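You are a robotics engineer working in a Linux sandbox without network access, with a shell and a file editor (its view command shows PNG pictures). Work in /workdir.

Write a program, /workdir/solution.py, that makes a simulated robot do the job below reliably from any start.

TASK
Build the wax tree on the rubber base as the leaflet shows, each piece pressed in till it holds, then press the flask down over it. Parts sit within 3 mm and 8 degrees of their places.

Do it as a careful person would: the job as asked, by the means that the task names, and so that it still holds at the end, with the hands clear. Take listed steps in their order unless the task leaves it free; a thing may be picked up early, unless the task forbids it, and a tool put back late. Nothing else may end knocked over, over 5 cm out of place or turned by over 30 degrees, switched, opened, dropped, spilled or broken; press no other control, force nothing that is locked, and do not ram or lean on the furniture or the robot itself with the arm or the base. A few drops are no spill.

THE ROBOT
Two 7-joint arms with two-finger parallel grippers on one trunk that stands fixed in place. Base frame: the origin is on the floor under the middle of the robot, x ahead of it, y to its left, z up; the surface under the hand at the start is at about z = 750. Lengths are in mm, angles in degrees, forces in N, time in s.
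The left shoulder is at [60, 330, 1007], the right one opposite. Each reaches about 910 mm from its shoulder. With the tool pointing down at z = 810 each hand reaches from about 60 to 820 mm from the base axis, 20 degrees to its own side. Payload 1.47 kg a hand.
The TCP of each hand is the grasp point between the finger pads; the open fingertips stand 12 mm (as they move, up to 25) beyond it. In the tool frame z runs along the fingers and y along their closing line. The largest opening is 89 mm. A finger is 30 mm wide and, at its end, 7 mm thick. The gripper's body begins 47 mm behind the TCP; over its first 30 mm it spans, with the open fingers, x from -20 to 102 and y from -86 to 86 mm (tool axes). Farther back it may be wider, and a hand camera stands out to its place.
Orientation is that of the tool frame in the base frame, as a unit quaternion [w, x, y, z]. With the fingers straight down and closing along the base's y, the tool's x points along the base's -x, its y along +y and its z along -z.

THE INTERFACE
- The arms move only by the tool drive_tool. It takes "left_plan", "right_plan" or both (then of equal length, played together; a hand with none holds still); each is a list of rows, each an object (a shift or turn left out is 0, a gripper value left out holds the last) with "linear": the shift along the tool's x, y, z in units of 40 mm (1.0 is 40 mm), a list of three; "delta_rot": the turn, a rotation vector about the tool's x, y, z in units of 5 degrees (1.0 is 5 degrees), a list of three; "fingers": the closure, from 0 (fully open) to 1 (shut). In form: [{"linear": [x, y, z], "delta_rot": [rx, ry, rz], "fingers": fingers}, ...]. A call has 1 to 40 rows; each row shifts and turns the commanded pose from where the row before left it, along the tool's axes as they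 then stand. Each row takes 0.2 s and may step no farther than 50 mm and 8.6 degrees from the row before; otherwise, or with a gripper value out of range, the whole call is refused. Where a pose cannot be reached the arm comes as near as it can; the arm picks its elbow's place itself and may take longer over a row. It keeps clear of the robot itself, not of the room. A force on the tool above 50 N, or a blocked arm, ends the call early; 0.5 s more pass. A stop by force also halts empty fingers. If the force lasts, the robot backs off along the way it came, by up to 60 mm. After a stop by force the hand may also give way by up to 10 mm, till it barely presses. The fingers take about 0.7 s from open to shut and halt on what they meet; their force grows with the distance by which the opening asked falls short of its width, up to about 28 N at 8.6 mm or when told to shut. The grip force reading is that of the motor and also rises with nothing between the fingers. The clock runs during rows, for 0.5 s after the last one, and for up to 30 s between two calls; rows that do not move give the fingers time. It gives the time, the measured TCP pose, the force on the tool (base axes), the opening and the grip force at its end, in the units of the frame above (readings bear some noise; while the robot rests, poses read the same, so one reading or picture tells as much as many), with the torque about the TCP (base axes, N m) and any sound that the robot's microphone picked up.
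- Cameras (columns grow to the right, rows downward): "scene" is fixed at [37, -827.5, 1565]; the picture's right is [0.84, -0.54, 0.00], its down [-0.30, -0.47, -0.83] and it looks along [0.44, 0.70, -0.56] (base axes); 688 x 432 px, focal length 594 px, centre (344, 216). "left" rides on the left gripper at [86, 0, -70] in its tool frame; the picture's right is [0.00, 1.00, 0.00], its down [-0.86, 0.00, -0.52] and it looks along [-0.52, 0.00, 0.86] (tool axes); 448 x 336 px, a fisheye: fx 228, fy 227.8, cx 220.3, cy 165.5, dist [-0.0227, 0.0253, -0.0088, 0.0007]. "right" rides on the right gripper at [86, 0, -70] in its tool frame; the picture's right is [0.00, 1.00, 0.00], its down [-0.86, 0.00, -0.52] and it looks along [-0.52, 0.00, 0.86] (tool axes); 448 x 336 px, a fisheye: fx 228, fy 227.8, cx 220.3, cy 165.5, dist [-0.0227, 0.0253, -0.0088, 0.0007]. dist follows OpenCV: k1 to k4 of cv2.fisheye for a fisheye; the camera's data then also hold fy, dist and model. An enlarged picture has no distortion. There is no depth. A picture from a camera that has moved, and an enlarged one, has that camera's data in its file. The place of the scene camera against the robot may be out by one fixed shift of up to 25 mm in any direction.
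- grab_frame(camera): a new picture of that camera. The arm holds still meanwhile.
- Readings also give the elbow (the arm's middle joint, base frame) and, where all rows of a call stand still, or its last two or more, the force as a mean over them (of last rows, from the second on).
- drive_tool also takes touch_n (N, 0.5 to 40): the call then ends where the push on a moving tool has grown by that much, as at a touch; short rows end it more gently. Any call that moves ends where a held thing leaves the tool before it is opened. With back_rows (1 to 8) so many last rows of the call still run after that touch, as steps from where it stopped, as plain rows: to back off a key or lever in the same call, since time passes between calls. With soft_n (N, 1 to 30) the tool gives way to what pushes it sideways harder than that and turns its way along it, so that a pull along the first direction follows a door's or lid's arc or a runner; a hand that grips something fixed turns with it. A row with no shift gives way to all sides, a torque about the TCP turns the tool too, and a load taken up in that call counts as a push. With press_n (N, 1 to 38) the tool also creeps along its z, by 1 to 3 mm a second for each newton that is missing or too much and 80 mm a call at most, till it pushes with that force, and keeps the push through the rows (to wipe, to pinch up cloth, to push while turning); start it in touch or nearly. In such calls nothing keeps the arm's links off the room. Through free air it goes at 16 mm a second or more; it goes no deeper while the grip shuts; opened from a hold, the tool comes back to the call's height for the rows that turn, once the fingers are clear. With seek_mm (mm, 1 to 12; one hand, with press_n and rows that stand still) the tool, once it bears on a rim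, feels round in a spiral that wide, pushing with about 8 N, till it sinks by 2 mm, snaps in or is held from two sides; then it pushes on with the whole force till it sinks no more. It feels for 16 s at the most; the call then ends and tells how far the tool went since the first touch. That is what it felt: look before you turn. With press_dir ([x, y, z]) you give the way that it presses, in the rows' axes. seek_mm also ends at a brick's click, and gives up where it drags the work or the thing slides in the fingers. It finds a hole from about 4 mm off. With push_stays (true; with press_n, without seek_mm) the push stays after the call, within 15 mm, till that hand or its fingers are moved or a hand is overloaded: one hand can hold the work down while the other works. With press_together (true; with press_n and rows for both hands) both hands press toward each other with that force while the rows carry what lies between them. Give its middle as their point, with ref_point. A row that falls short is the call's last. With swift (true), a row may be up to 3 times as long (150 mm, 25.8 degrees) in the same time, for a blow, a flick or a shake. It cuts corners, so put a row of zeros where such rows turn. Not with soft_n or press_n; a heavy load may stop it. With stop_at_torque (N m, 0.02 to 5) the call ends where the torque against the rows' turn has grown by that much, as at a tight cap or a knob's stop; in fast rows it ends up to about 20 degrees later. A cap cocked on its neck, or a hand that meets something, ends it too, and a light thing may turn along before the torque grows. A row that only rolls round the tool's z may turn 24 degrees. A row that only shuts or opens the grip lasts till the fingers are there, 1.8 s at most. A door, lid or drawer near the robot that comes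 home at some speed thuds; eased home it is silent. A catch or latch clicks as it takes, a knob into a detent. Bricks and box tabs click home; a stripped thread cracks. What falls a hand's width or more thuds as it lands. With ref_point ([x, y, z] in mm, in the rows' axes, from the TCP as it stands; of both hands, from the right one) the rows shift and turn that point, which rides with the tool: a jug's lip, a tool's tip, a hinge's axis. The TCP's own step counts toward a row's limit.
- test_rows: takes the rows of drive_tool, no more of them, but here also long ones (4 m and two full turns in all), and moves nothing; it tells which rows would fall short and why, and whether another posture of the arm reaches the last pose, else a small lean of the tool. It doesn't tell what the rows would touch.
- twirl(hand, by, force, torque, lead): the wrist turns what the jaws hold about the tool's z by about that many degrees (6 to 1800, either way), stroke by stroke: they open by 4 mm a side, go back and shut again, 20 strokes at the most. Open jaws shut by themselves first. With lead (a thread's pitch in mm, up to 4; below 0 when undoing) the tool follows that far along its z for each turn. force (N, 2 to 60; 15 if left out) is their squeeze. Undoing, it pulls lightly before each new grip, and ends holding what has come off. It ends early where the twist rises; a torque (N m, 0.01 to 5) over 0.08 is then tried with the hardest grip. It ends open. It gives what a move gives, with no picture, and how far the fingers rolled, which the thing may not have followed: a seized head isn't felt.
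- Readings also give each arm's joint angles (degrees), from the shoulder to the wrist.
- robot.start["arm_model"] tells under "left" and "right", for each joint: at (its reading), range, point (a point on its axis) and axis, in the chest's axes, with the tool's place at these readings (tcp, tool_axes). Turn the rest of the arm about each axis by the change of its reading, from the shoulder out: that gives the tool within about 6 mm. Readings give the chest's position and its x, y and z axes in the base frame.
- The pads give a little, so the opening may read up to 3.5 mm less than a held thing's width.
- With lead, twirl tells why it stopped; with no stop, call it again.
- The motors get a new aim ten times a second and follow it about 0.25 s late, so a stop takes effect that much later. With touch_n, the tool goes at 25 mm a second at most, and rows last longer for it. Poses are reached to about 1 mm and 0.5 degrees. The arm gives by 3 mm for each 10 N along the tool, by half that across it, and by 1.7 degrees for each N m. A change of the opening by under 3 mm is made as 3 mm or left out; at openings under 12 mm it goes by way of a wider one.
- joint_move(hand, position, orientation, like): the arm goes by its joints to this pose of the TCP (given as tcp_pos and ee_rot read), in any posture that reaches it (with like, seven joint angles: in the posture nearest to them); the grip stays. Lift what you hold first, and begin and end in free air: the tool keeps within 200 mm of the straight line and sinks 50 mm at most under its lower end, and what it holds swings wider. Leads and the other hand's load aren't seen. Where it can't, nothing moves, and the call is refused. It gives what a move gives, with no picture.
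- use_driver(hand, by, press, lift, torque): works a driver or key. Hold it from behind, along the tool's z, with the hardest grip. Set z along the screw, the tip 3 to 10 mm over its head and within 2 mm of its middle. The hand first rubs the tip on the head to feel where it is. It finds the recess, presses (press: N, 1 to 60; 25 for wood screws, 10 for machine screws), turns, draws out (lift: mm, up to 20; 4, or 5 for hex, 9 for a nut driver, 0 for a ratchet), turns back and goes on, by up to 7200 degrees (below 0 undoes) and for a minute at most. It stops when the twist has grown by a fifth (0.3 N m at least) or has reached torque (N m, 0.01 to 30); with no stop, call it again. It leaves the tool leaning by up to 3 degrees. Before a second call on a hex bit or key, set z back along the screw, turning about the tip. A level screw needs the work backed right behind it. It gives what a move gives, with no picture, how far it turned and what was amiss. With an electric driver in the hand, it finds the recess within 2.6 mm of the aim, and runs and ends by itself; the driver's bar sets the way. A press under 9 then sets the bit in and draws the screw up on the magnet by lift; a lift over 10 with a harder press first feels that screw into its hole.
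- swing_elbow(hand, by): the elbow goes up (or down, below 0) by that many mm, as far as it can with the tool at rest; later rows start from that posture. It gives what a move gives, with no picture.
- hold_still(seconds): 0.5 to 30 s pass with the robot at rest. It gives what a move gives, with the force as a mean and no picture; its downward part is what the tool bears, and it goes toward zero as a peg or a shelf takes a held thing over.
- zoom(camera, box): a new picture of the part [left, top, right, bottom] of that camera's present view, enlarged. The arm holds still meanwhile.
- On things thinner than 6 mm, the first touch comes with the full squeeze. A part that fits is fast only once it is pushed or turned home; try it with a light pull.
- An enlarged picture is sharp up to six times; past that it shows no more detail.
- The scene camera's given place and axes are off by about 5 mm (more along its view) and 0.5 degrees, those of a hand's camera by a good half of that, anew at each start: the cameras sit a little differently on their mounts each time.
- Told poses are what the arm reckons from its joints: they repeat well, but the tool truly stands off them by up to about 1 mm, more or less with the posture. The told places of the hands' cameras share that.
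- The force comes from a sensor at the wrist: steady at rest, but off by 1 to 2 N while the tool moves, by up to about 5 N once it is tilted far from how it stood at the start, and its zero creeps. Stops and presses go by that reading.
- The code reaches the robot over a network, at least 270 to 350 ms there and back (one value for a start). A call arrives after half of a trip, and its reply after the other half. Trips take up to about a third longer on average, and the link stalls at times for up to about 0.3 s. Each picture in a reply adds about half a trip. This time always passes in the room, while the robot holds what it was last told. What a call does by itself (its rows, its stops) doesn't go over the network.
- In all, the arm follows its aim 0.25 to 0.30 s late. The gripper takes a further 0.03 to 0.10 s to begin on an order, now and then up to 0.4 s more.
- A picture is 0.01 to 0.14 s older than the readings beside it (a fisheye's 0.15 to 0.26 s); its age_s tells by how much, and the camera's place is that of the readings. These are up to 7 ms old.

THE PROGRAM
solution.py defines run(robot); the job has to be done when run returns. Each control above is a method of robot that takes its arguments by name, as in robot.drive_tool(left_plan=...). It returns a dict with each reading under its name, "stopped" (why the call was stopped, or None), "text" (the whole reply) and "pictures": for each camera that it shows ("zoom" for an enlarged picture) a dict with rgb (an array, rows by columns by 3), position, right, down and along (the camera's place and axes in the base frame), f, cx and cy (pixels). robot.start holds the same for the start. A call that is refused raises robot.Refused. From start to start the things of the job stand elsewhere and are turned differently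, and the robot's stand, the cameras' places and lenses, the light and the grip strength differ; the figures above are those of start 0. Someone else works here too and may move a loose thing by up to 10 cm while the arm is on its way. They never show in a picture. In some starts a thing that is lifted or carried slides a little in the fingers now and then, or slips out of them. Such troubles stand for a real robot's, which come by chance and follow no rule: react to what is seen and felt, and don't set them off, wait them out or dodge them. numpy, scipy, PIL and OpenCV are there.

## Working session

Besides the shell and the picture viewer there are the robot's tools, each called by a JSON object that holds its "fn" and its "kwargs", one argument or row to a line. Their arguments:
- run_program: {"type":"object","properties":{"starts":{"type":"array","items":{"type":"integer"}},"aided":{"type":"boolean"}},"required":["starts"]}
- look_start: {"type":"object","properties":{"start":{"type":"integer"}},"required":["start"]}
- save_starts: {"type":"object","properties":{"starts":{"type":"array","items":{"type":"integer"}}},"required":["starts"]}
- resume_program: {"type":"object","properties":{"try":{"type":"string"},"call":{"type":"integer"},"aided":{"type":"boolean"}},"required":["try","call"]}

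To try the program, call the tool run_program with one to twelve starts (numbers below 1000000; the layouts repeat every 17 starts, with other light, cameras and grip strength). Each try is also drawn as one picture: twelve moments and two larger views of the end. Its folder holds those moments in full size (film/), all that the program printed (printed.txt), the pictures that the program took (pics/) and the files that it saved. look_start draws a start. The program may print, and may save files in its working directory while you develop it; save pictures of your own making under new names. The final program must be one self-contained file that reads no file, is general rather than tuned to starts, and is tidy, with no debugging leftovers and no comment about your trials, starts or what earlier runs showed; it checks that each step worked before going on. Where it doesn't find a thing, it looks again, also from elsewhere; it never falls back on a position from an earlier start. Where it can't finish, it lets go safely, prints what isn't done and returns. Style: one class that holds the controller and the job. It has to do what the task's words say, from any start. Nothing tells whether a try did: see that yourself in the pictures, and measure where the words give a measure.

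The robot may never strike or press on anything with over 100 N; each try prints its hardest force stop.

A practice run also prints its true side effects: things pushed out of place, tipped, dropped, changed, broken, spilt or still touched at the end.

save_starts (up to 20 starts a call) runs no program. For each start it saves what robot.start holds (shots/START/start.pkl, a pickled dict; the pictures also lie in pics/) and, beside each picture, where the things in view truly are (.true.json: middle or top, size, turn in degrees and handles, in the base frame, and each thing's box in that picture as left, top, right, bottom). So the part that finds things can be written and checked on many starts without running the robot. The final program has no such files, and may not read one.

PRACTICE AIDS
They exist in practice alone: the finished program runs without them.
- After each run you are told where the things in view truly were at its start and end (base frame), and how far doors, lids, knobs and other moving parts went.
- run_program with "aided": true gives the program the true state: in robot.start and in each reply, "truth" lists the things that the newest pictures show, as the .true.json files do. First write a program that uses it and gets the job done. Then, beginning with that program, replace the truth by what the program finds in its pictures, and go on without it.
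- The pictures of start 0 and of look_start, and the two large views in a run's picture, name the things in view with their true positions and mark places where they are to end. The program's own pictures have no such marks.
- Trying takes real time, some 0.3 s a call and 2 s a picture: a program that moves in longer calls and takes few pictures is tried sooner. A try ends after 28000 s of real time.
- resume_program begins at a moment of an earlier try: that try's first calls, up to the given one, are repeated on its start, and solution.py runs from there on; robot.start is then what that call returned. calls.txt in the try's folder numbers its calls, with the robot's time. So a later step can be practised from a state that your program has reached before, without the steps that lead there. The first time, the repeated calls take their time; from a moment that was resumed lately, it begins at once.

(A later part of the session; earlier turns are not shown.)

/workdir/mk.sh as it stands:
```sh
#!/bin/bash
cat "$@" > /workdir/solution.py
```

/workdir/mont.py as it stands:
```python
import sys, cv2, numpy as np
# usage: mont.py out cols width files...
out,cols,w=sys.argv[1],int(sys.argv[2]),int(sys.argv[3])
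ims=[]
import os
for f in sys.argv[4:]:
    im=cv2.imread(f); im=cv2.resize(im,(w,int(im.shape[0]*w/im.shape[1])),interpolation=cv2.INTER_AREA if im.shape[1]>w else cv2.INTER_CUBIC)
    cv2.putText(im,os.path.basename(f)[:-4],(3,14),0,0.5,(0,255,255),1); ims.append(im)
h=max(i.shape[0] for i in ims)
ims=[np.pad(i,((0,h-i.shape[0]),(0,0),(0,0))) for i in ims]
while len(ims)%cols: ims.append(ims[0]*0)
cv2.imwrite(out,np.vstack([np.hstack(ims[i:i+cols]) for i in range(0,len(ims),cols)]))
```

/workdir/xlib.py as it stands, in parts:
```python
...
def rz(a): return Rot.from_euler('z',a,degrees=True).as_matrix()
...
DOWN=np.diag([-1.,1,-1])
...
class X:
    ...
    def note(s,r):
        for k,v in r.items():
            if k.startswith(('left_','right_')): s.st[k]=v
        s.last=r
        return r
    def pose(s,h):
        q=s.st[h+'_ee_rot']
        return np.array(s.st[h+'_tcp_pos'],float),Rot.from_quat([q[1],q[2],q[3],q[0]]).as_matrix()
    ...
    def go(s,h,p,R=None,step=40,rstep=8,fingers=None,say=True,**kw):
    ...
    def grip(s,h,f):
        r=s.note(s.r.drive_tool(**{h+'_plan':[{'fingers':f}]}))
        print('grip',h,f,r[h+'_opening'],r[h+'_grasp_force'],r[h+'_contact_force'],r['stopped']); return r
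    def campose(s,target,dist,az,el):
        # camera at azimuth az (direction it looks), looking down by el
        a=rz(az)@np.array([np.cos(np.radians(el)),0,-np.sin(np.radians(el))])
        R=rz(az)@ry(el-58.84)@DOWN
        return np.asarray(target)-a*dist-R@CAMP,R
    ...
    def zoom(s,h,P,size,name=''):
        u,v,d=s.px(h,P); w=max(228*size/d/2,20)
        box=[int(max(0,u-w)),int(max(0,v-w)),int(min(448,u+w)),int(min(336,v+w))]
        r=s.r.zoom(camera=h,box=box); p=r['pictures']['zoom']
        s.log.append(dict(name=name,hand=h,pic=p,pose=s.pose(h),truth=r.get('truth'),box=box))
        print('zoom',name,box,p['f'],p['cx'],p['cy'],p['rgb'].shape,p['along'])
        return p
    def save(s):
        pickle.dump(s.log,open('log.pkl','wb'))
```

View /workdir/v/a.png

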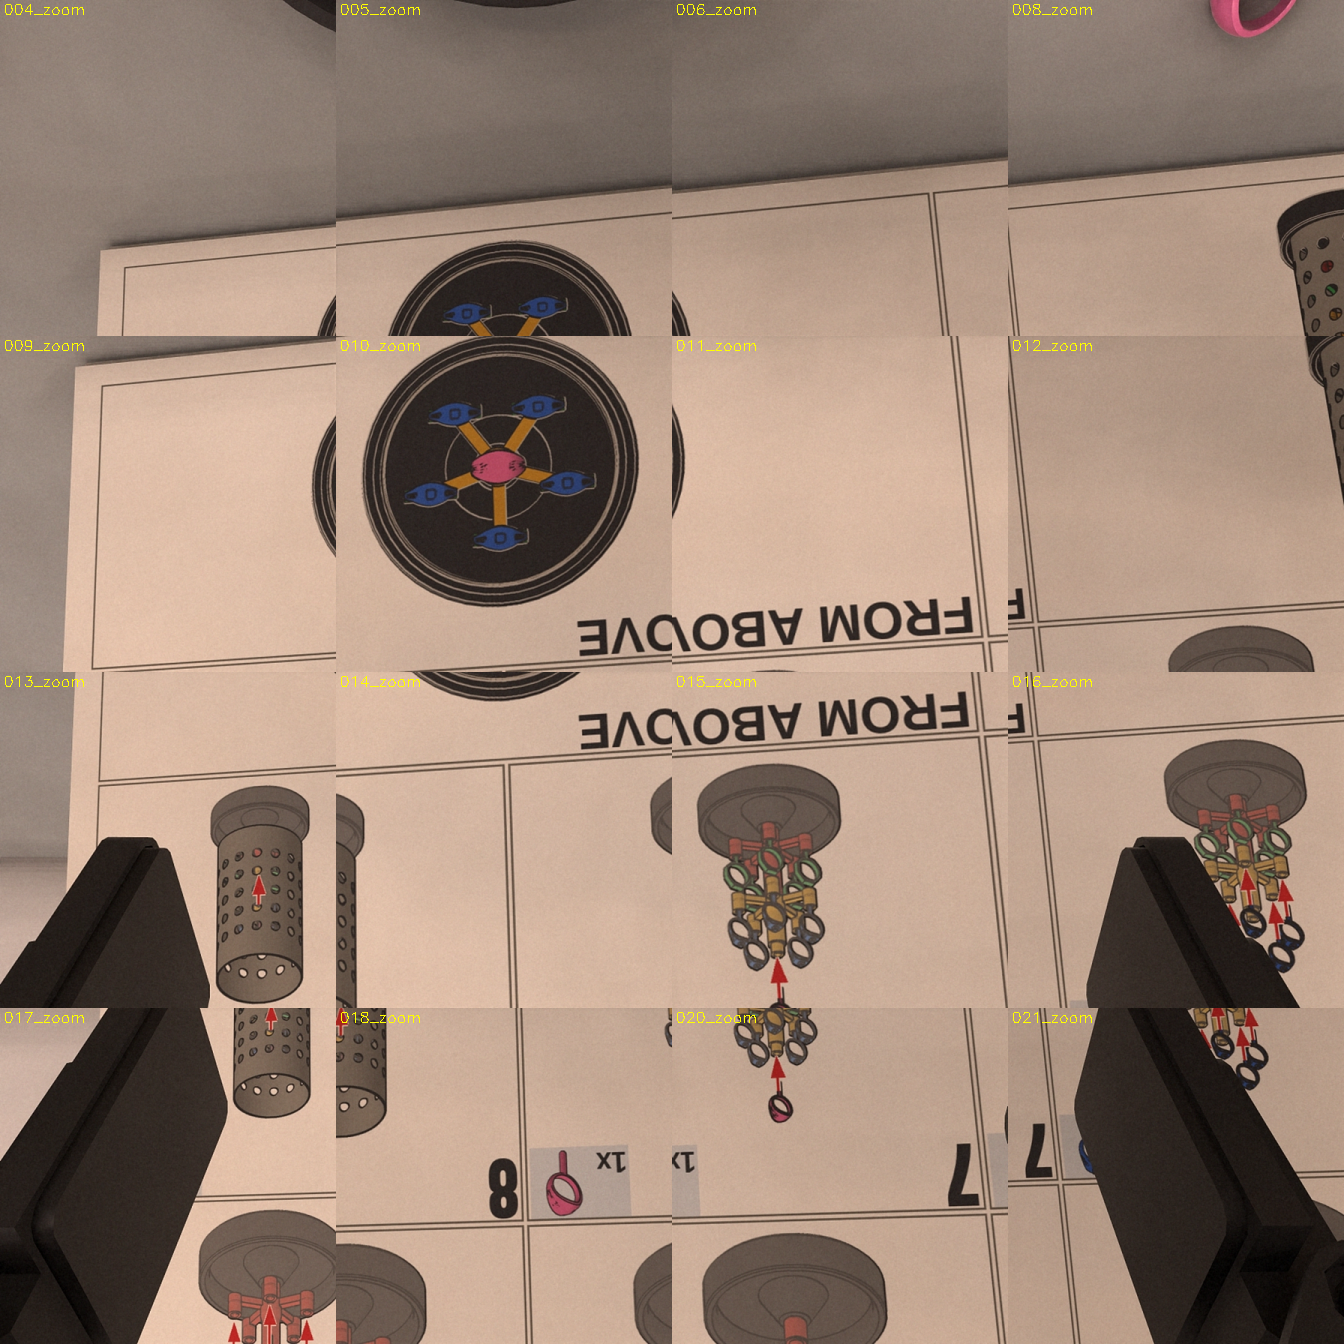

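View /workdir/v/b.png

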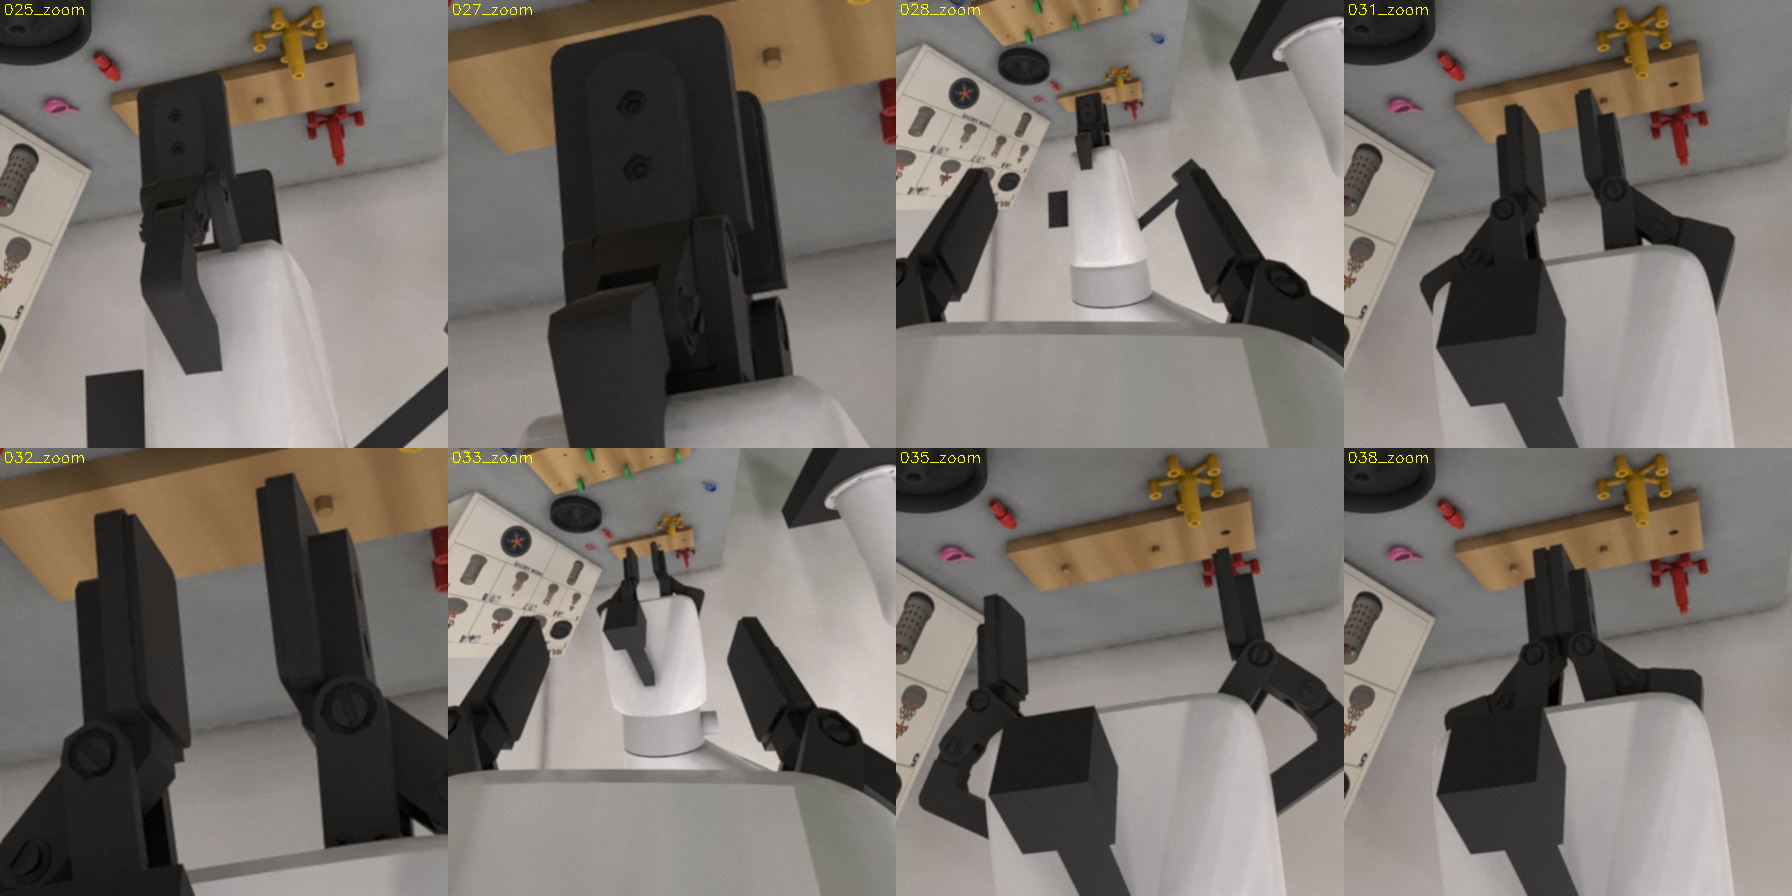

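```bash
cd /workdir; cat > e1.py <<'E'
def run(robot):
    x=X(robot)
    out=open('out.txt','w')
    def P(*a): print(*a,file=out)
    def hs(t=0.5):
        r=x.note(robot.hold_still(seconds=t)); return r
    R=rz(30)@DOWN
    r=x.go('left',[560,190,900],R,say=False); P(x.pose('left')[0],r['left_ee_rot'],r['time_s'])
    for i in range(3):
        r=hs(); P('hold',x.pose('left')[0],r['left_ee_rot'],r['time_s'])
    r=x.note(robot.drive_tool(left_plan=[{}])); P('zero',x.pose('left')[0],r['left_ee_rot'],r['time_s'])
    for d in ([.3,0,0],[.3,0,0],[.3,0,0],[-.3,0,0],[-.3,0,0],[0,.3,0],[0,.3,0],[0,-.3,0],[0,0,.3],[0,0,.3],[0,0,-.3],[2,0,0],[-2,0,0],[0,0,-30],[0,0,30]):
        p0,R0=x.pose('left')
        r=x.note(robot.drive_tool(left_plan=[{'linear':list(R0.T@np.array(d)/40)}]))
        a=x.pose('left')[0]-p0; r=hs(); P(d,a,x.pose('left')[0]-p0,r['left_ee_rot'])
    for tgt in ([600,190,900],[560,190,900],[560,250,900],[560,190,900]):
        r=x.go('left',tgt,R,say=False); a=x.pose('left')[0]-tgt; hs(); b=x.pose('left')[0]-tgt
        r=x.go('left',tgt,R,say=False); P('big',a,b,x.pose('left')[0]-tgt,r['left_ee_rot'])
    # table touches at several openings
    R=rz(60)@DOWN
    for f in (0,0.25,0.5,0.65,0.75,0.85,1):
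        x.go('left',[560,195,785],R,fingers=f,say=False); hs(1)
        r=x.go('left',[560,195,755],R,step=2,touch_n=3,say=False); P('touch',f,r['left_opening'],x.pose('left')[0],r['left_contact_force'],r['stopped'])
        r=hs(); P('   ',x.pose('left')[0],r['left_contact_force'])
    P(r['text'])
    x.go('left',[560,195,900],R,say=False)
    r=x.note(robot.joint_move(hand='left',position=[500,300,950],orientation=[0,1,0,0])); P(r['text'])
    r=hs(); P(x.pose('left')[0],r['left_ee_rot'])
    r=robot.test_rows(left_plan=[{'linear':[10,0,0]}]); P(r)
    out.close()
E
./mk.sh xlib.py e1.py; cat > /tmp/m.py <<'E'
import pickle, numpy as np, cv2
from scipy.spatial.transform import Rotation as Rot
np.set_printoptions(precision=2,suppress=True,linewidth=150)
for s in range(0,17,2):
    d=pickle.load(open(f'shots/{s}/start.pkl','rb'))
    for h in ('left',):
        q=d[h+'_ee_rot'];R=Rot.from_quat([*q[1:],q[0]]).as_matrix();p=d['pictures'][h]
        print(s,R.T@(p['position']-d[h+'_tcp_pos']),R.T@p['along'],p['f'],p['cx'],p['cy'],p['rgb'].shape,d['arm_model'][h]['point'][0],d['pictures']['scene']['rgb'].shape)
E
python3 /tmp/m.py
```

```text
0 [ 86.    -0.36 -70.2 ] [-0.52  0.    0.86] 228.0 220.3 165.5 (336, 448, 3) [60.0, 330.0, 0.0] (432, 688, 3)
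2 [ 86.1   -0.21 -69.7 ] [-0.52  0.    0.86] 228.0 220.3 165.5 (336, 448, 3) [60.0, 330.0, 0.0] (432, 688, 3)
4 [ 86.3   0.2 -70. ] [-0.52 -0.    0.86] 228.0 220.3 165.5 (336, 448, 3) [60.0, 330.0, 0.0] (432, 688, 3)
6 [ 85.86   0.06 -70.07] [-0.52  0.    0.86] 228.0 220.3 165.5 (336, 448, 3) [60.0, 330.0, 0.0] (432, 688, 3)
8 [ 86.84  -0.1  -69.93] [-0.52  0.    0.86] 228.0 220.3 165.5 (336, 448, 3) [60.0, 330.0, 0.0] (432, 688, 3)
10 [ 86.44  -0.37 -69.93] [-0.52  0.    0.86] 228.0 220.3 165.5 (336, 448, 3) [60.0, 330.0, 0.0] (432, 688, 3)
12 [ 86.5   0.2 -70. ] [-0.52  0.    0.86] 228.0 220.3 165.5 (336, 448, 3) [60.0, 330.0, 0.0] (432, 688, 3)
14 [ 86.4  -0.1 -69.9] [-0.52  0.    0.86] 228.0 220.3 165.5 (336, 448, 3) [60.0, 330.0, 0.0] (432, 688, 3)
16 [ 86.6    0.06 -70.  ] [-0.52  0.    0.86] 228.0 220.3 165.5 (336, 448, 3) [60.0, 330.0, 0.0] (432, 688, 3)
```

{"fn": "run_program", "kwargs": {
  "starts": [3],
  "aided": true
}}

```text
start 3: the program ran to its end; ended at 113 s after 79 calls; force stops 0; side effects: none; picture: runs/006_start3/film.png
truly, at the start (base frame, mm): rubber sprue base middle [655.0, 166.0, 762.0], turned -7.0 degrees; wax stem middle [627.0, 263.0, 756.0], turned -87.0 degrees; red wax tier middle [456.0, 454.0, 778.0], turned -132.0 degrees; wax band middle [435.0, 74.0, 772.0], turned -90.0 degrees; wax band middle [475.0, 26.0, 772.0], turned -90.0 degrees; wax band middle [515.0, 74.0, 772.0], turned -90.0 degrees; wax band middle [555.0, 26.0, 772.0], turned -90.0 degrees; wax band middle [595.0, 74.0, 772.0], turned -90.0 degrees; yellow wax tier middle [475.0, 275.0, 773.0], turned -91.0 degrees; wax signet middle [380.0, -58.0, 753.0], turned 74.0 degrees; wax signet middle [699.0, -199.0, 753.0],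 turned 83.0 degrees; wax signet middle [384.0, 187.0, 753.0], turned -139.0 degrees; wax signet middle [515.0, -27.0, 753.0], turned 111.0 degrees; wax signet middle [672.0, 0.0, 753.0], turned -35.0 degrees; wax dome middle [694.0, 316.0, 754.0], turned 32.0 degrees; perforated flask middle [633.0, -89.0, 794.0], turned 146.0 degrees
truly, at the end (base frame, mm): rubber sprue base middle [655.0, 166.0, 762.0], turned -7.0 degrees; wax stem middle [627.0, 263.0, 756.0], turned -87.0 degrees; red wax tier middle [456.0, 454.0, 778.0], turned -132.0 degrees; wax band middle [435.0, 74.0, 772.0], turned -90.0 degrees; wax band middle [475.0, 26.0, 772.0], turned -90.0 degrees; wax band middle [515.0, 74.0, 772.0], turned -90.0 degrees; wax band middle [555.0, 26.0, 772.0], turned -90.0 degrees; wax band middle [595.0, 74.0, 772.0], turned -90.0 degrees; yellow wax tier middle [475.0, 275.0, 773.0], turned -91.0 degrees; wax signet middle [380.0, -58.0, 753.0], turned 74.0 degrees; wax signet middle [699.0, -199.0, 753.0], turned 83.0 degrees; wax signet middle [384.0, 187.0, 753.0], turned -139.0 degrees; wax signet middle [515.0, -27.0, 753.0], turned 111.0 degrees; wax signet middle [672.0, 0.0, 753.0], turned -35.0 degrees; wax dome middle [694.0, 316.0, 754.0], turned 32.0 degrees; perforated flask middle [633.0, -89.0, 794.0], turned 146.0 degrees
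```

```bash
cd /workdir; d=$(ls -d runs/*|tail -1); cat $d/out.txt | grep -v '^right_\|^chest' | cut -c1-500
```

```text
[559.6 189.5 899.7] [-0.001, -0.26, 0.966, 0.0] 3.1
hold [559.6 189.6 899.7] [-0.001, -0.261, 0.965, 0.0] 4.4
hold [559.6 189.6 899.7] [-0.001, -0.261, 0.965, 0.0] 5.8
hold [559.6 189.6 899.7] [-0.001, -0.261, 0.965, 0.0] 7.1
zero [559.9 190.7 899.7] [-0.001, -0.261, 0.965, 0.0] 9.0
[0.3, 0, 0] [ 0.  -0.1  0.1] [ 0.  -0.1  0. ] [-0.001, -0.26, 0.966, 0.0]
[0.3, 0, 0] [ 1.  -0.2 -0.2] [ 1.1 -0.2  0. ] [-0.001, -0.26, 0.966, 0.0]
[0.3, 0, 0] [0. 0. 0.] [0. 0. 0.] [-0.001, -0.26, 0.966, 0.0]
[-0.3, 0, 0] [0. 0. 0.] [0. 0. 0.] [-0.001, -0.26, 0.966, 0.0]
[-0.3, 0, 0] [-1.   0.2  0.3] [-1.1  0.3  0.1] [-0.001, -0.26, 0.966, 0.0]
[0, 0.3, 0] [0. 0. 0.] [0. 0. 0.] [-0.001, -0.26, 0.966, 0.0]
[0, 0.3, 0] [0. 0. 0.] [0. 0. 0.] [-0.001, -0.26, 0.966, 0.0]
[0, -0.3, 0] [0. 0. 0.] [ 0.  -0.1  0. ] [-0.001, -0.26, 0.966, 0.0]
[0, 0, 0.3] [0. 0. 0.] [0.  0.1 0. ] [-0.001, -0.261, 0.965, 0.0]
[0, 0, 0.3] [ 0.  -0.1  0. ] [0. 0. 0.] [-0.001, -0.261, 0.965, 0.0]
[0, 0, -0.3] [0. 0. 0.] [0. 0. 0.] [-0.001, -0.261, 0.965, 0.0]
[2, 0, 0] [ 1.8 -0.3 -0.3] [ 1.9 -0.3 -0.1] [-0.001, -0.261, 0.965, 0.0]
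[-2, 0, 0] [-1.9  0.1  0.3] [-1.8  0.1  0.3] [-0.001, -0.261, 0.965, 0.0]
[0, 0, -30] [  0.6   0.9 -30.2] [  0.4   0.8 -30.2] [-0.001, -0.26, 0.966, 0.0]
[0, 0, 30] [-0.1 -0.4 30.2] [ 0.2 -0.4 30.2] [-0.001, -0.26, 0.966, 0.0]
big [-0.8 -0.6 -0.4] [-1.  -0.4 -0.3] [0.5 0.2 0. ] [-0.001, -0.26, 0.966, 0.0]
big [-0.2  0.6  0.5] [ 0.  -0.3  0.1] [0.2 0.7 0.3] [0.001, -0.261, 0.965, -0.001]
big [-0.4  0.2  0.1] [-0.2  0.1  0.1] [-0.1  0.1  0.2] [0.001, -0.259, 0.966, 0.0]
big [-0.2 -0.4 -1. ] [-0.2 -0.4 -0.8] [0.1 0.4 0.6] [0.001, -0.26, 0.966, -0.001]
touch 0 88.8 [560.5 195.5 783.5] [0.0, 0.5, 1.7] stopped in row 4 (left hand): the force on the tool changed by as much as was asked; the commanded pose now lies on the row's line, as far along as the tool got
    [560.5 195.4 783.5] [0.3, 0.8, 1.9]
touch 0.25 66.8 [562.5 192.4 788.3] [-0.4, 0.2, 0.1] stopped in row 3 (left hand): the force on the tool changed by as much as was asked; the commanded pose now lies on the row's line, as far along as the tool got
    [563.  192.7 788.7] [-0.3, 0.1, 0.0]
touch 0.5 44.0 [560.2 195.3 773.4] [-0.4, -0.1, 1.3] stopped in row 8 (left hand): the force on the tool changed by as much as was asked; the commanded pose now lies on the row's line, as far along as the tool got
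    [560.3 195.2 773.4] [-0.3, 0.0, 0.9]
touch 0.65 31.2 [560.  195.3 774.7] [-0.4, 0.1, 0.8] stopped in row 7 (left hand): the force on the tool changed by as much as was asked; the commanded pose now lies on the row's line, as far along as the tool got
    [560.1 195.3 774.8] [-0.4, 0.3, 0.5]
touch 0.75 22.0 [559.7 195.  774.7] [-0.1, 0.2, 0.8] stopped in row 7 (left hand): the force on the tool changed by as much as was asked; the commanded pose now lies on the row's line, as far along as the tool got
    [559.7 195.  774.7] [-0.1, 0.2, 0.6]
touch 0.85 13.2 [560.1 195.  775. ] [-0.3, 0.1, 0.9] stopped in row 7 (left hand): the force on the tool changed by as much as was asked; the commanded pose now lies on the row's line, as far along as the tool got
    [560.2 195.  775. ] [-0.3, 0.0, 0.7]
touch 1 0.0 [559.9 194.8 774.1] [-0.3, 0.0, 0.5] stopped in row 8 (left hand): the force on the tool changed by as much as was asked; the commanded pose now lies on the row's line, as far along as the tool got
    [560.  194.8 774.1] [-0.2, -0.1, 0.7]
time_s: 106.7
left_tcp_pos: [560.0, 194.8, 774.1]
left_ee_rot: [-0.001, -0.498, 0.867, 0.0]
left_contact_force: [-0.2, -0.1, 0.7]
left_mean force: [-0.3, -0.09, 0.7]
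left_moment: [0.01, -0.03, 0.01]
left_opening: 0.0
left_grasp_force: 21.9
left_joint angles: [45.9, 30.2, -32.0, 116.4, 24.6, 40.1, -122.2]
left_elbow: [209.0, 215.9, 1238.1]
time_s: 111.7
left_tcp_pos: [500.4, 300.4, 949.9]
left_ee_rot: [-0.002, 1.0, -0.001, 0.001]
left_contact_force: [-0.1, -0.2, 0.1]
left_moment: [0.03, -0.02, 0.01]
left_opening: 0.0
left_grasp_force: 22.1
left_joint angles: [-2.6, -4.4, 6.4, 124.8, 0.3, 59.5, 3.5]
left_elbow: [90.1, 326.0, 1303.1]
[500.1 300.2 949.8] [-0.001, 1.0, -0.001, 0.0]
{'stopped': None, 'text': 'left hand would fall short: row 1 (row 1: the arm is stretched; short by 144.0 mm and 0.0 degrees; no clear posture reaches the last pose from here)', 'left hand would fall short': 'row 1 (row 1: the arm is stretched; short by 144.0 mm and 0.0 degrees; no clear posture reaches the last pose from here)', 'truth': [{'name': 'rubber sprue base', 'centre': [655.0, 166.0, 762.0], 'size': [104.0, 104.0, 24.0], 'yaw': -7.0, 'tilt': 0, 'foot_top_z': [750.0, 774.0]}, {'name': '
```

```bash
cd /workdir
cat > e1.py <<'E'
def run(robot):
    x=X(robot)
    import builtins; out=open('out.txt','w'); pr=builtins.print
    globals()['print']=lambda *a: pr(*a,file=out)
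    def hs(t=0.5): return x.note(robot.hold_still(seconds=t))
    def jm(h,p,R,like=None):
        q=Rot.from_matrix(R).as_quat()
        kw={} if like is None else dict(like=like)
        r=x.note(robot.joint_move(hand=h,position=list(map(float,p)),orientation=[q[3],q[0],q[1],q[2]],**kw)); print('jm',r[h+'_joint angles'],r['time_s'])
    def box(h,b,name):
        r=robot.zoom(camera=h,box=b); x.log.append(dict(name=name,hand=h,pic=r['pictures']['zoom'],pose=x.pose(h),truth=r.get('truth'),box=b,opening=x.st[h+'_opening']))
    x.go('left',[560,230,900],rz(20)@DOWN)
    for f in (0,0.4,0.75,1):
        x.grip('left',f); hs()
        w=x.st['left_opening']
        u=220+(w/2+8)/115*228
        box('left',[int(440-u)-45,180,int(u)+45,300],'fingers')
    x.grip('left',0)
    for name,P,sz,views in (('yellow',[475,275,773],80,((20,20,220),(20,85,190),(60,50,170))),('red',[456,454,778],80,((60,20,220),(60,85,190),(90,50,170))),
                            ('base',[655,166,762],125,((20,20,260),(0,80,200))),('band',[435,74,776],45,((0,25,200),(40,45,170),(0,80,170))),
                            ('signet',[384,187,753],45,((20,90,150),(41,35,190),(131,35,190))),('dome',[694,316,754],45,((10,80,150),(32,35,190)))):
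        for az,el,d in views:
            p,R=x.campose(P,d,az,el)
            x.go('left',p+[0,0,60],R); x.go('left',p,R); hs()
            x.zoom('left',P,sz,name)
            x.go('left',p+[0,0,80],R)
    x.go('left',[400,300,1000],DOWN)
    P=[633,-89,794]
    for az,el,d in ((20,80,250),(56,35,300),(56,60,260)):
        p,R=x.campose(P,d,az,el)
        x.go('right',p,R); hs(); x.zoom('right',P,200,'flask')
    x.save(); out.close()
E
./mk.sh xlib.py e1.py
```

```text
(no output)
```

{"fn": "run_program", "kwargs": {
  "starts": [3]
}}

```text
start 3: the program ran to its end; ended at 145 s after 104 calls; force stops 0; side effects: none; picture: runs/007_start3/film.png
truly, at the start (base frame, mm): rubber sprue base middle [655.0, 166.0, 762.0], turned -7.0 degrees; wax stem middle [627.0, 263.0, 756.0], turned -87.0 degrees; red wax tier middle [456.0, 454.0, 778.0], turned -132.0 degrees; wax band middle [435.0, 74.0, 772.0], turned -90.0 degrees; wax band middle [475.0, 26.0, 772.0], turned -90.0 degrees; wax band middle [515.0, 74.0, 772.0], turned -90.0 degrees; wax band middle [555.0, 26.0, 772.0], turned -90.0 degrees; wax band middle [595.0, 74.0, 772.0], turned -90.0 degrees; yellow wax tier middle [475.0, 275.0, 773.0], turned -91.0 degrees; wax signet middle [380.0, -58.0, 753.0], turned 74.0 degrees; wax signet middle [699.0, -199.0, 753.0], turned 83.0 degrees; wax signet middle [384.0, 187.0, 753.0], turned -139.0 degrees; wax signet middle [515.0, -27.0, 753.0], turned 111.0 degrees; wax signet middle [672.0, 0.0, 753.0], turned -35.0 degrees; wax dome middle [694.0, 316.0, 754.0], turned 32.0 degrees; perforated flask middle [633.0, -89.0, 794.0], turned 146.0 degrees
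truly, at the end (base frame, mm): rubber sprue base middle [655.0, 166.0, 762.0], turned -7.0 degrees; wax stem middle [627.0, 263.0, 756.0], turned -87.0 degrees; red wax tier middle [456.0, 454.0, 778.0], turned -132.0 degrees; wax band middle [435.0, 74.0, 772.0], turned -90.0 degrees; wax band middle [475.0, 26.0, 772.0], turned -90.0 degrees; wax band middle [515.0, 74.0, 772.0], turned -90.0 degrees; wax band middle [555.0, 26.0, 772.0], turned -90.0 degrees; wax band middle [595.0, 74.0, 772.0], turned -90.0 degrees; yellow wax tier middle [475.0, 275.0, 773.0], turned -91.0 degrees; wax signet middle [380.0, -58.0, 753.0], turned 74.0 degrees; wax signet middle [699.0, -199.0, 753.0], turned 83.0 degrees; wax signet middle [384.0, 187.0, 753.0], turned -139.0 degrees; wax signet middle [515.0, -27.0, 753.0], turned 111.0 degrees; wax signet middle [672.0, 0.0, 753.0], turned -35.0 degrees; wax dome middle [694.0, 316.0, 754.0], turned 32.0 degrees; perforated flask middle [633.0, -89.0, 794.0], turned 146.0 degrees
```

```bash
cd /workdir; d=$(ls -d runs/*|tail -1); echo $d; python3 mont.py v/a.png 6 300 $d/pics/*zoom.png
```

```text
runs/007_start3
```

View /workdir/v/a.png

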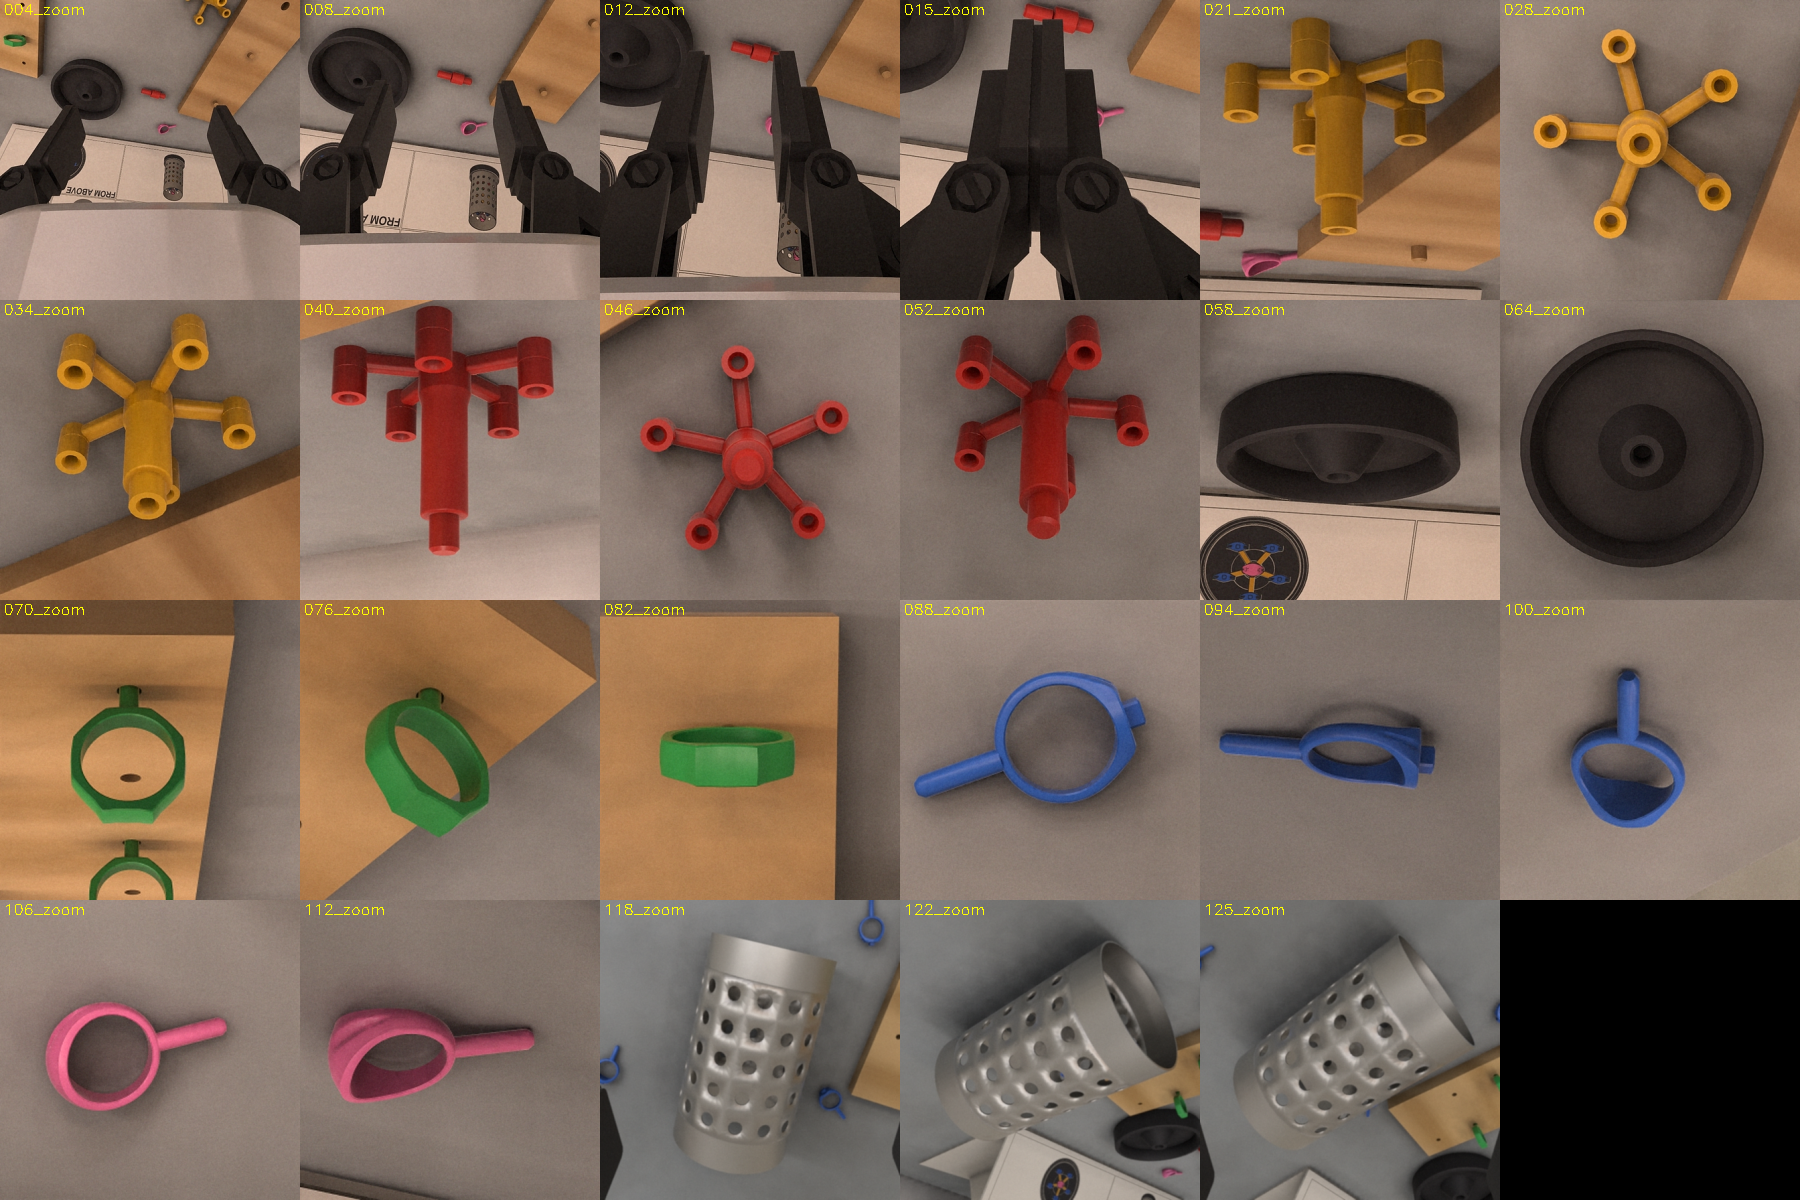

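```bash
cd /workdir; cat > /tmp/c.py <<'E'
import pickle, numpy as np, cv2, json
np.set_printoptions(precision=3,suppress=True,linewidth=150)
# colour statistics: white balance from the median of weakly coloured pixels
rows={}
for s in range(17):
    d=pickle.load(open(f'shots/{s}/start.pkl','rb'))
    for h in ('left','right'):
        im=d['pictures'][h]['rgb'].astype(float)
        T=json.load(open(f'shots/{s}/pics/000_{h}.true.json'))['things']
        b=[t for t in T if 'box' in t]
        px=np.vstack([im[max(t['box'][1]-4,0):t['box'][3]+4,max(t['box'][0]-4,0):t['box'][2]+4].reshape(-1,3) for t in b if 'signet' in t['name'] or 'dome' in t['name']] or [im[100:200,100:300].reshape(-1,3)])
        g=np.median(px,0); body=np.median(im[322:334,180:260].reshape(-1,3),0)
        if s<9: print(s,h,g,g/g.sum(),body,body/body.sum())
E
python3 /tmp/c.py
cat > /tmp/c.py <<'E'
import pickle, numpy as np, cv2
np.set_printoptions(precision=3,suppress=True,linewidth=150)
L=pickle.load(open('runs/007_start3/log.pkl','rb'))
g=np.median(L[15]['pic']['rgb'].reshape(-1,3),0); print(g)
for i in (4,5,7,8,11,12,13,15,16,18,19):
    im=cv2.GaussianBlur(L[i]['pic']['rgb'].astype(np.float32),(0,0),1)/g*g.mean()
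    c=(im+8)/(im+8).sum(2,keepdims=True)
    Z=c.reshape(-1,3).astype(np.float32)
    _,lab,cen=cv2.kmeans(Z,3,None,(3,20,1e-4),3,cv2.KMEANS_PP_CENTERS)
    print(i,L[i]['name'],[(cen[k].round(2).tolist(),round(float(Z[lab.ravel()==k].std(0).max()),3),int(im.reshape(-1,3)[lab.ravel()==k].mean())) for k in range(3)])
E
python3 /tmp/c.py | sed 's/0000[0-9]*//g; s/9999[0-9]*//g'
```

```text
0 left [108. 113. 116.] [0.32  0.335 0.344] [157. 161. 158.] [0.33  0.338 0.332]
0 right [124. 126. 128.] [0.328 0.333 0.339] [178. 180. 175.] [0.334 0.338 0.328]
1 left [135. 136. 134.] [0.333 0.336 0.331] [166. 163. 158.] [0.341 0.335 0.324]
1 right [121. 120. 120.] [0.335 0.332 0.332] [152. 149. 144.] [0.342 0.335 0.324]
2 left [107. 112. 112.] [0.323 0.338 0.338] [127. 130. 124.] [0.333 0.341 0.325]
2 right [102. 106. 103.] [0.328 0.341 0.331] [107. 109. 101.] [0.338 0.344 0.319]
3 left [140. 125. 119.] [0.365 0.326 0.31 ] [169. 146. 135.] [0.376 0.324 0.3  ]
3 right [117. 117. 118.] [0.332 0.332 0.335] [119. 118. 113.] [0.34  0.337 0.323]
4 left [126. 125. 119.] [0.341 0.338 0.322] [154.  147.5 137. ] [0.351 0.336 0.312]
4 right [149. 144. 142.] [0.343 0.331 0.326] [165.  160.5 149. ] [0.348 0.338 0.314]
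5 left [141. 142. 140.] [0.333 0.336 0.331] [173.5 170.  161. ] [0.344 0.337 0.319]
5 right [132. 134. 133.] [0.331 0.336 0.333] [118. 120. 113.] [0.336 0.342 0.322]
6 left [116. 119. 117.] [0.33  0.338 0.332] [93. 96. 89.] [0.335 0.345 0.32 ]
6 right [114. 122. 124.] [0.317 0.339 0.344] [157. 162. 158.] [0.329 0.34  0.331]
7 left [133. 135. 133.] [0.332 0.337 0.332] [167. 167. 160.] [0.338 0.338 0.324]
7 right [128. 131. 128.] [0.331 0.339 0.331] [129. 132. 123.] [0.336 0.344 0.32 ]
8 left [121. 123. 125.] [0.328 0.333 0.339] [150. 147. 142.] [0.342 0.335 0.323]
8 right [139. 141. 141.] [0.33  0.335 0.335] [150. 149. 144.] [0.339 0.336 0.325]
[137. 121. 114.]
4 yellow [([0.34, 0.34, 0.31], 0.009, 109), ([0.5, 0.37, 0.12], 0.028, 75), ([0.41, 0.34, 0.23], 0.022, 102)]
5 yellow [([0.41, 0.34, 0.23], 0.017, 110), ([0.34, 0.34, 0.31], 0.006, 113), ([0.49, 0.37, 0.14], 0.033, 111)]
7 red [([0.44, 0.31, 0.25], 0.035, 102), ([0.34, 0.33, 0.33], 0.007, 140), ([0.58, 0.20, 0.18], 0.034, 60)]
8 red [([0.34, 0.33, 0.33], 0.007, 108), ([0.57, 0.21, 0.2], 0.052, 74), ([0.43, 0.3, 0.25], 0.037, 89)]
11 base [([0.34, 0.33, 0.33], 0.004, 39), ([0.34, 0.34, 0.33], 0.003, 101), ([0.34, 0.33, 0.31], 0.005, 28)]
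12 band [([0.41, 0.34, 0.23], 0.01, 122), ([0.34, 0.34, 0.33], 0.007, 106), ([0.25, 0.47, 0.25], 0.031, 65)]
13 band [([0.41, 0.34, 0.23], 0.01, 112), ([0.34, 0.34, 0.33], 0.006, 116), ([0.25, 0.49, 0.25], 0.027, 68)]
15 signet [([0.33, 0.34, 0.33], 0.006, 119), ([0.18, 0.28, 0.51], 0.014, 98), ([0.23, 0.3, 0.46], 0.027, 103)]
16 signet [([0.25, 0.31, 0.43], 0.027, 73), ([0.33, 0.34, 0.33], 0.004, 111), ([0.2, 0.28, 0.50], 0.015, 70)]
18 dome [([0.34, 0.33, 0.33], 0.005, 124), ([0.43, 0.23, 0.31], 0.009, 136), ([0.38, 0.28, 0.31], 0.017, 88)]
19 dome [([0.33, 0.34, 0.33], 0.003, 114), ([0.43, 0.23, 0.31], 0.011, 95), ([0.34, 0.31, 0.31], 0.011, 76)]
```

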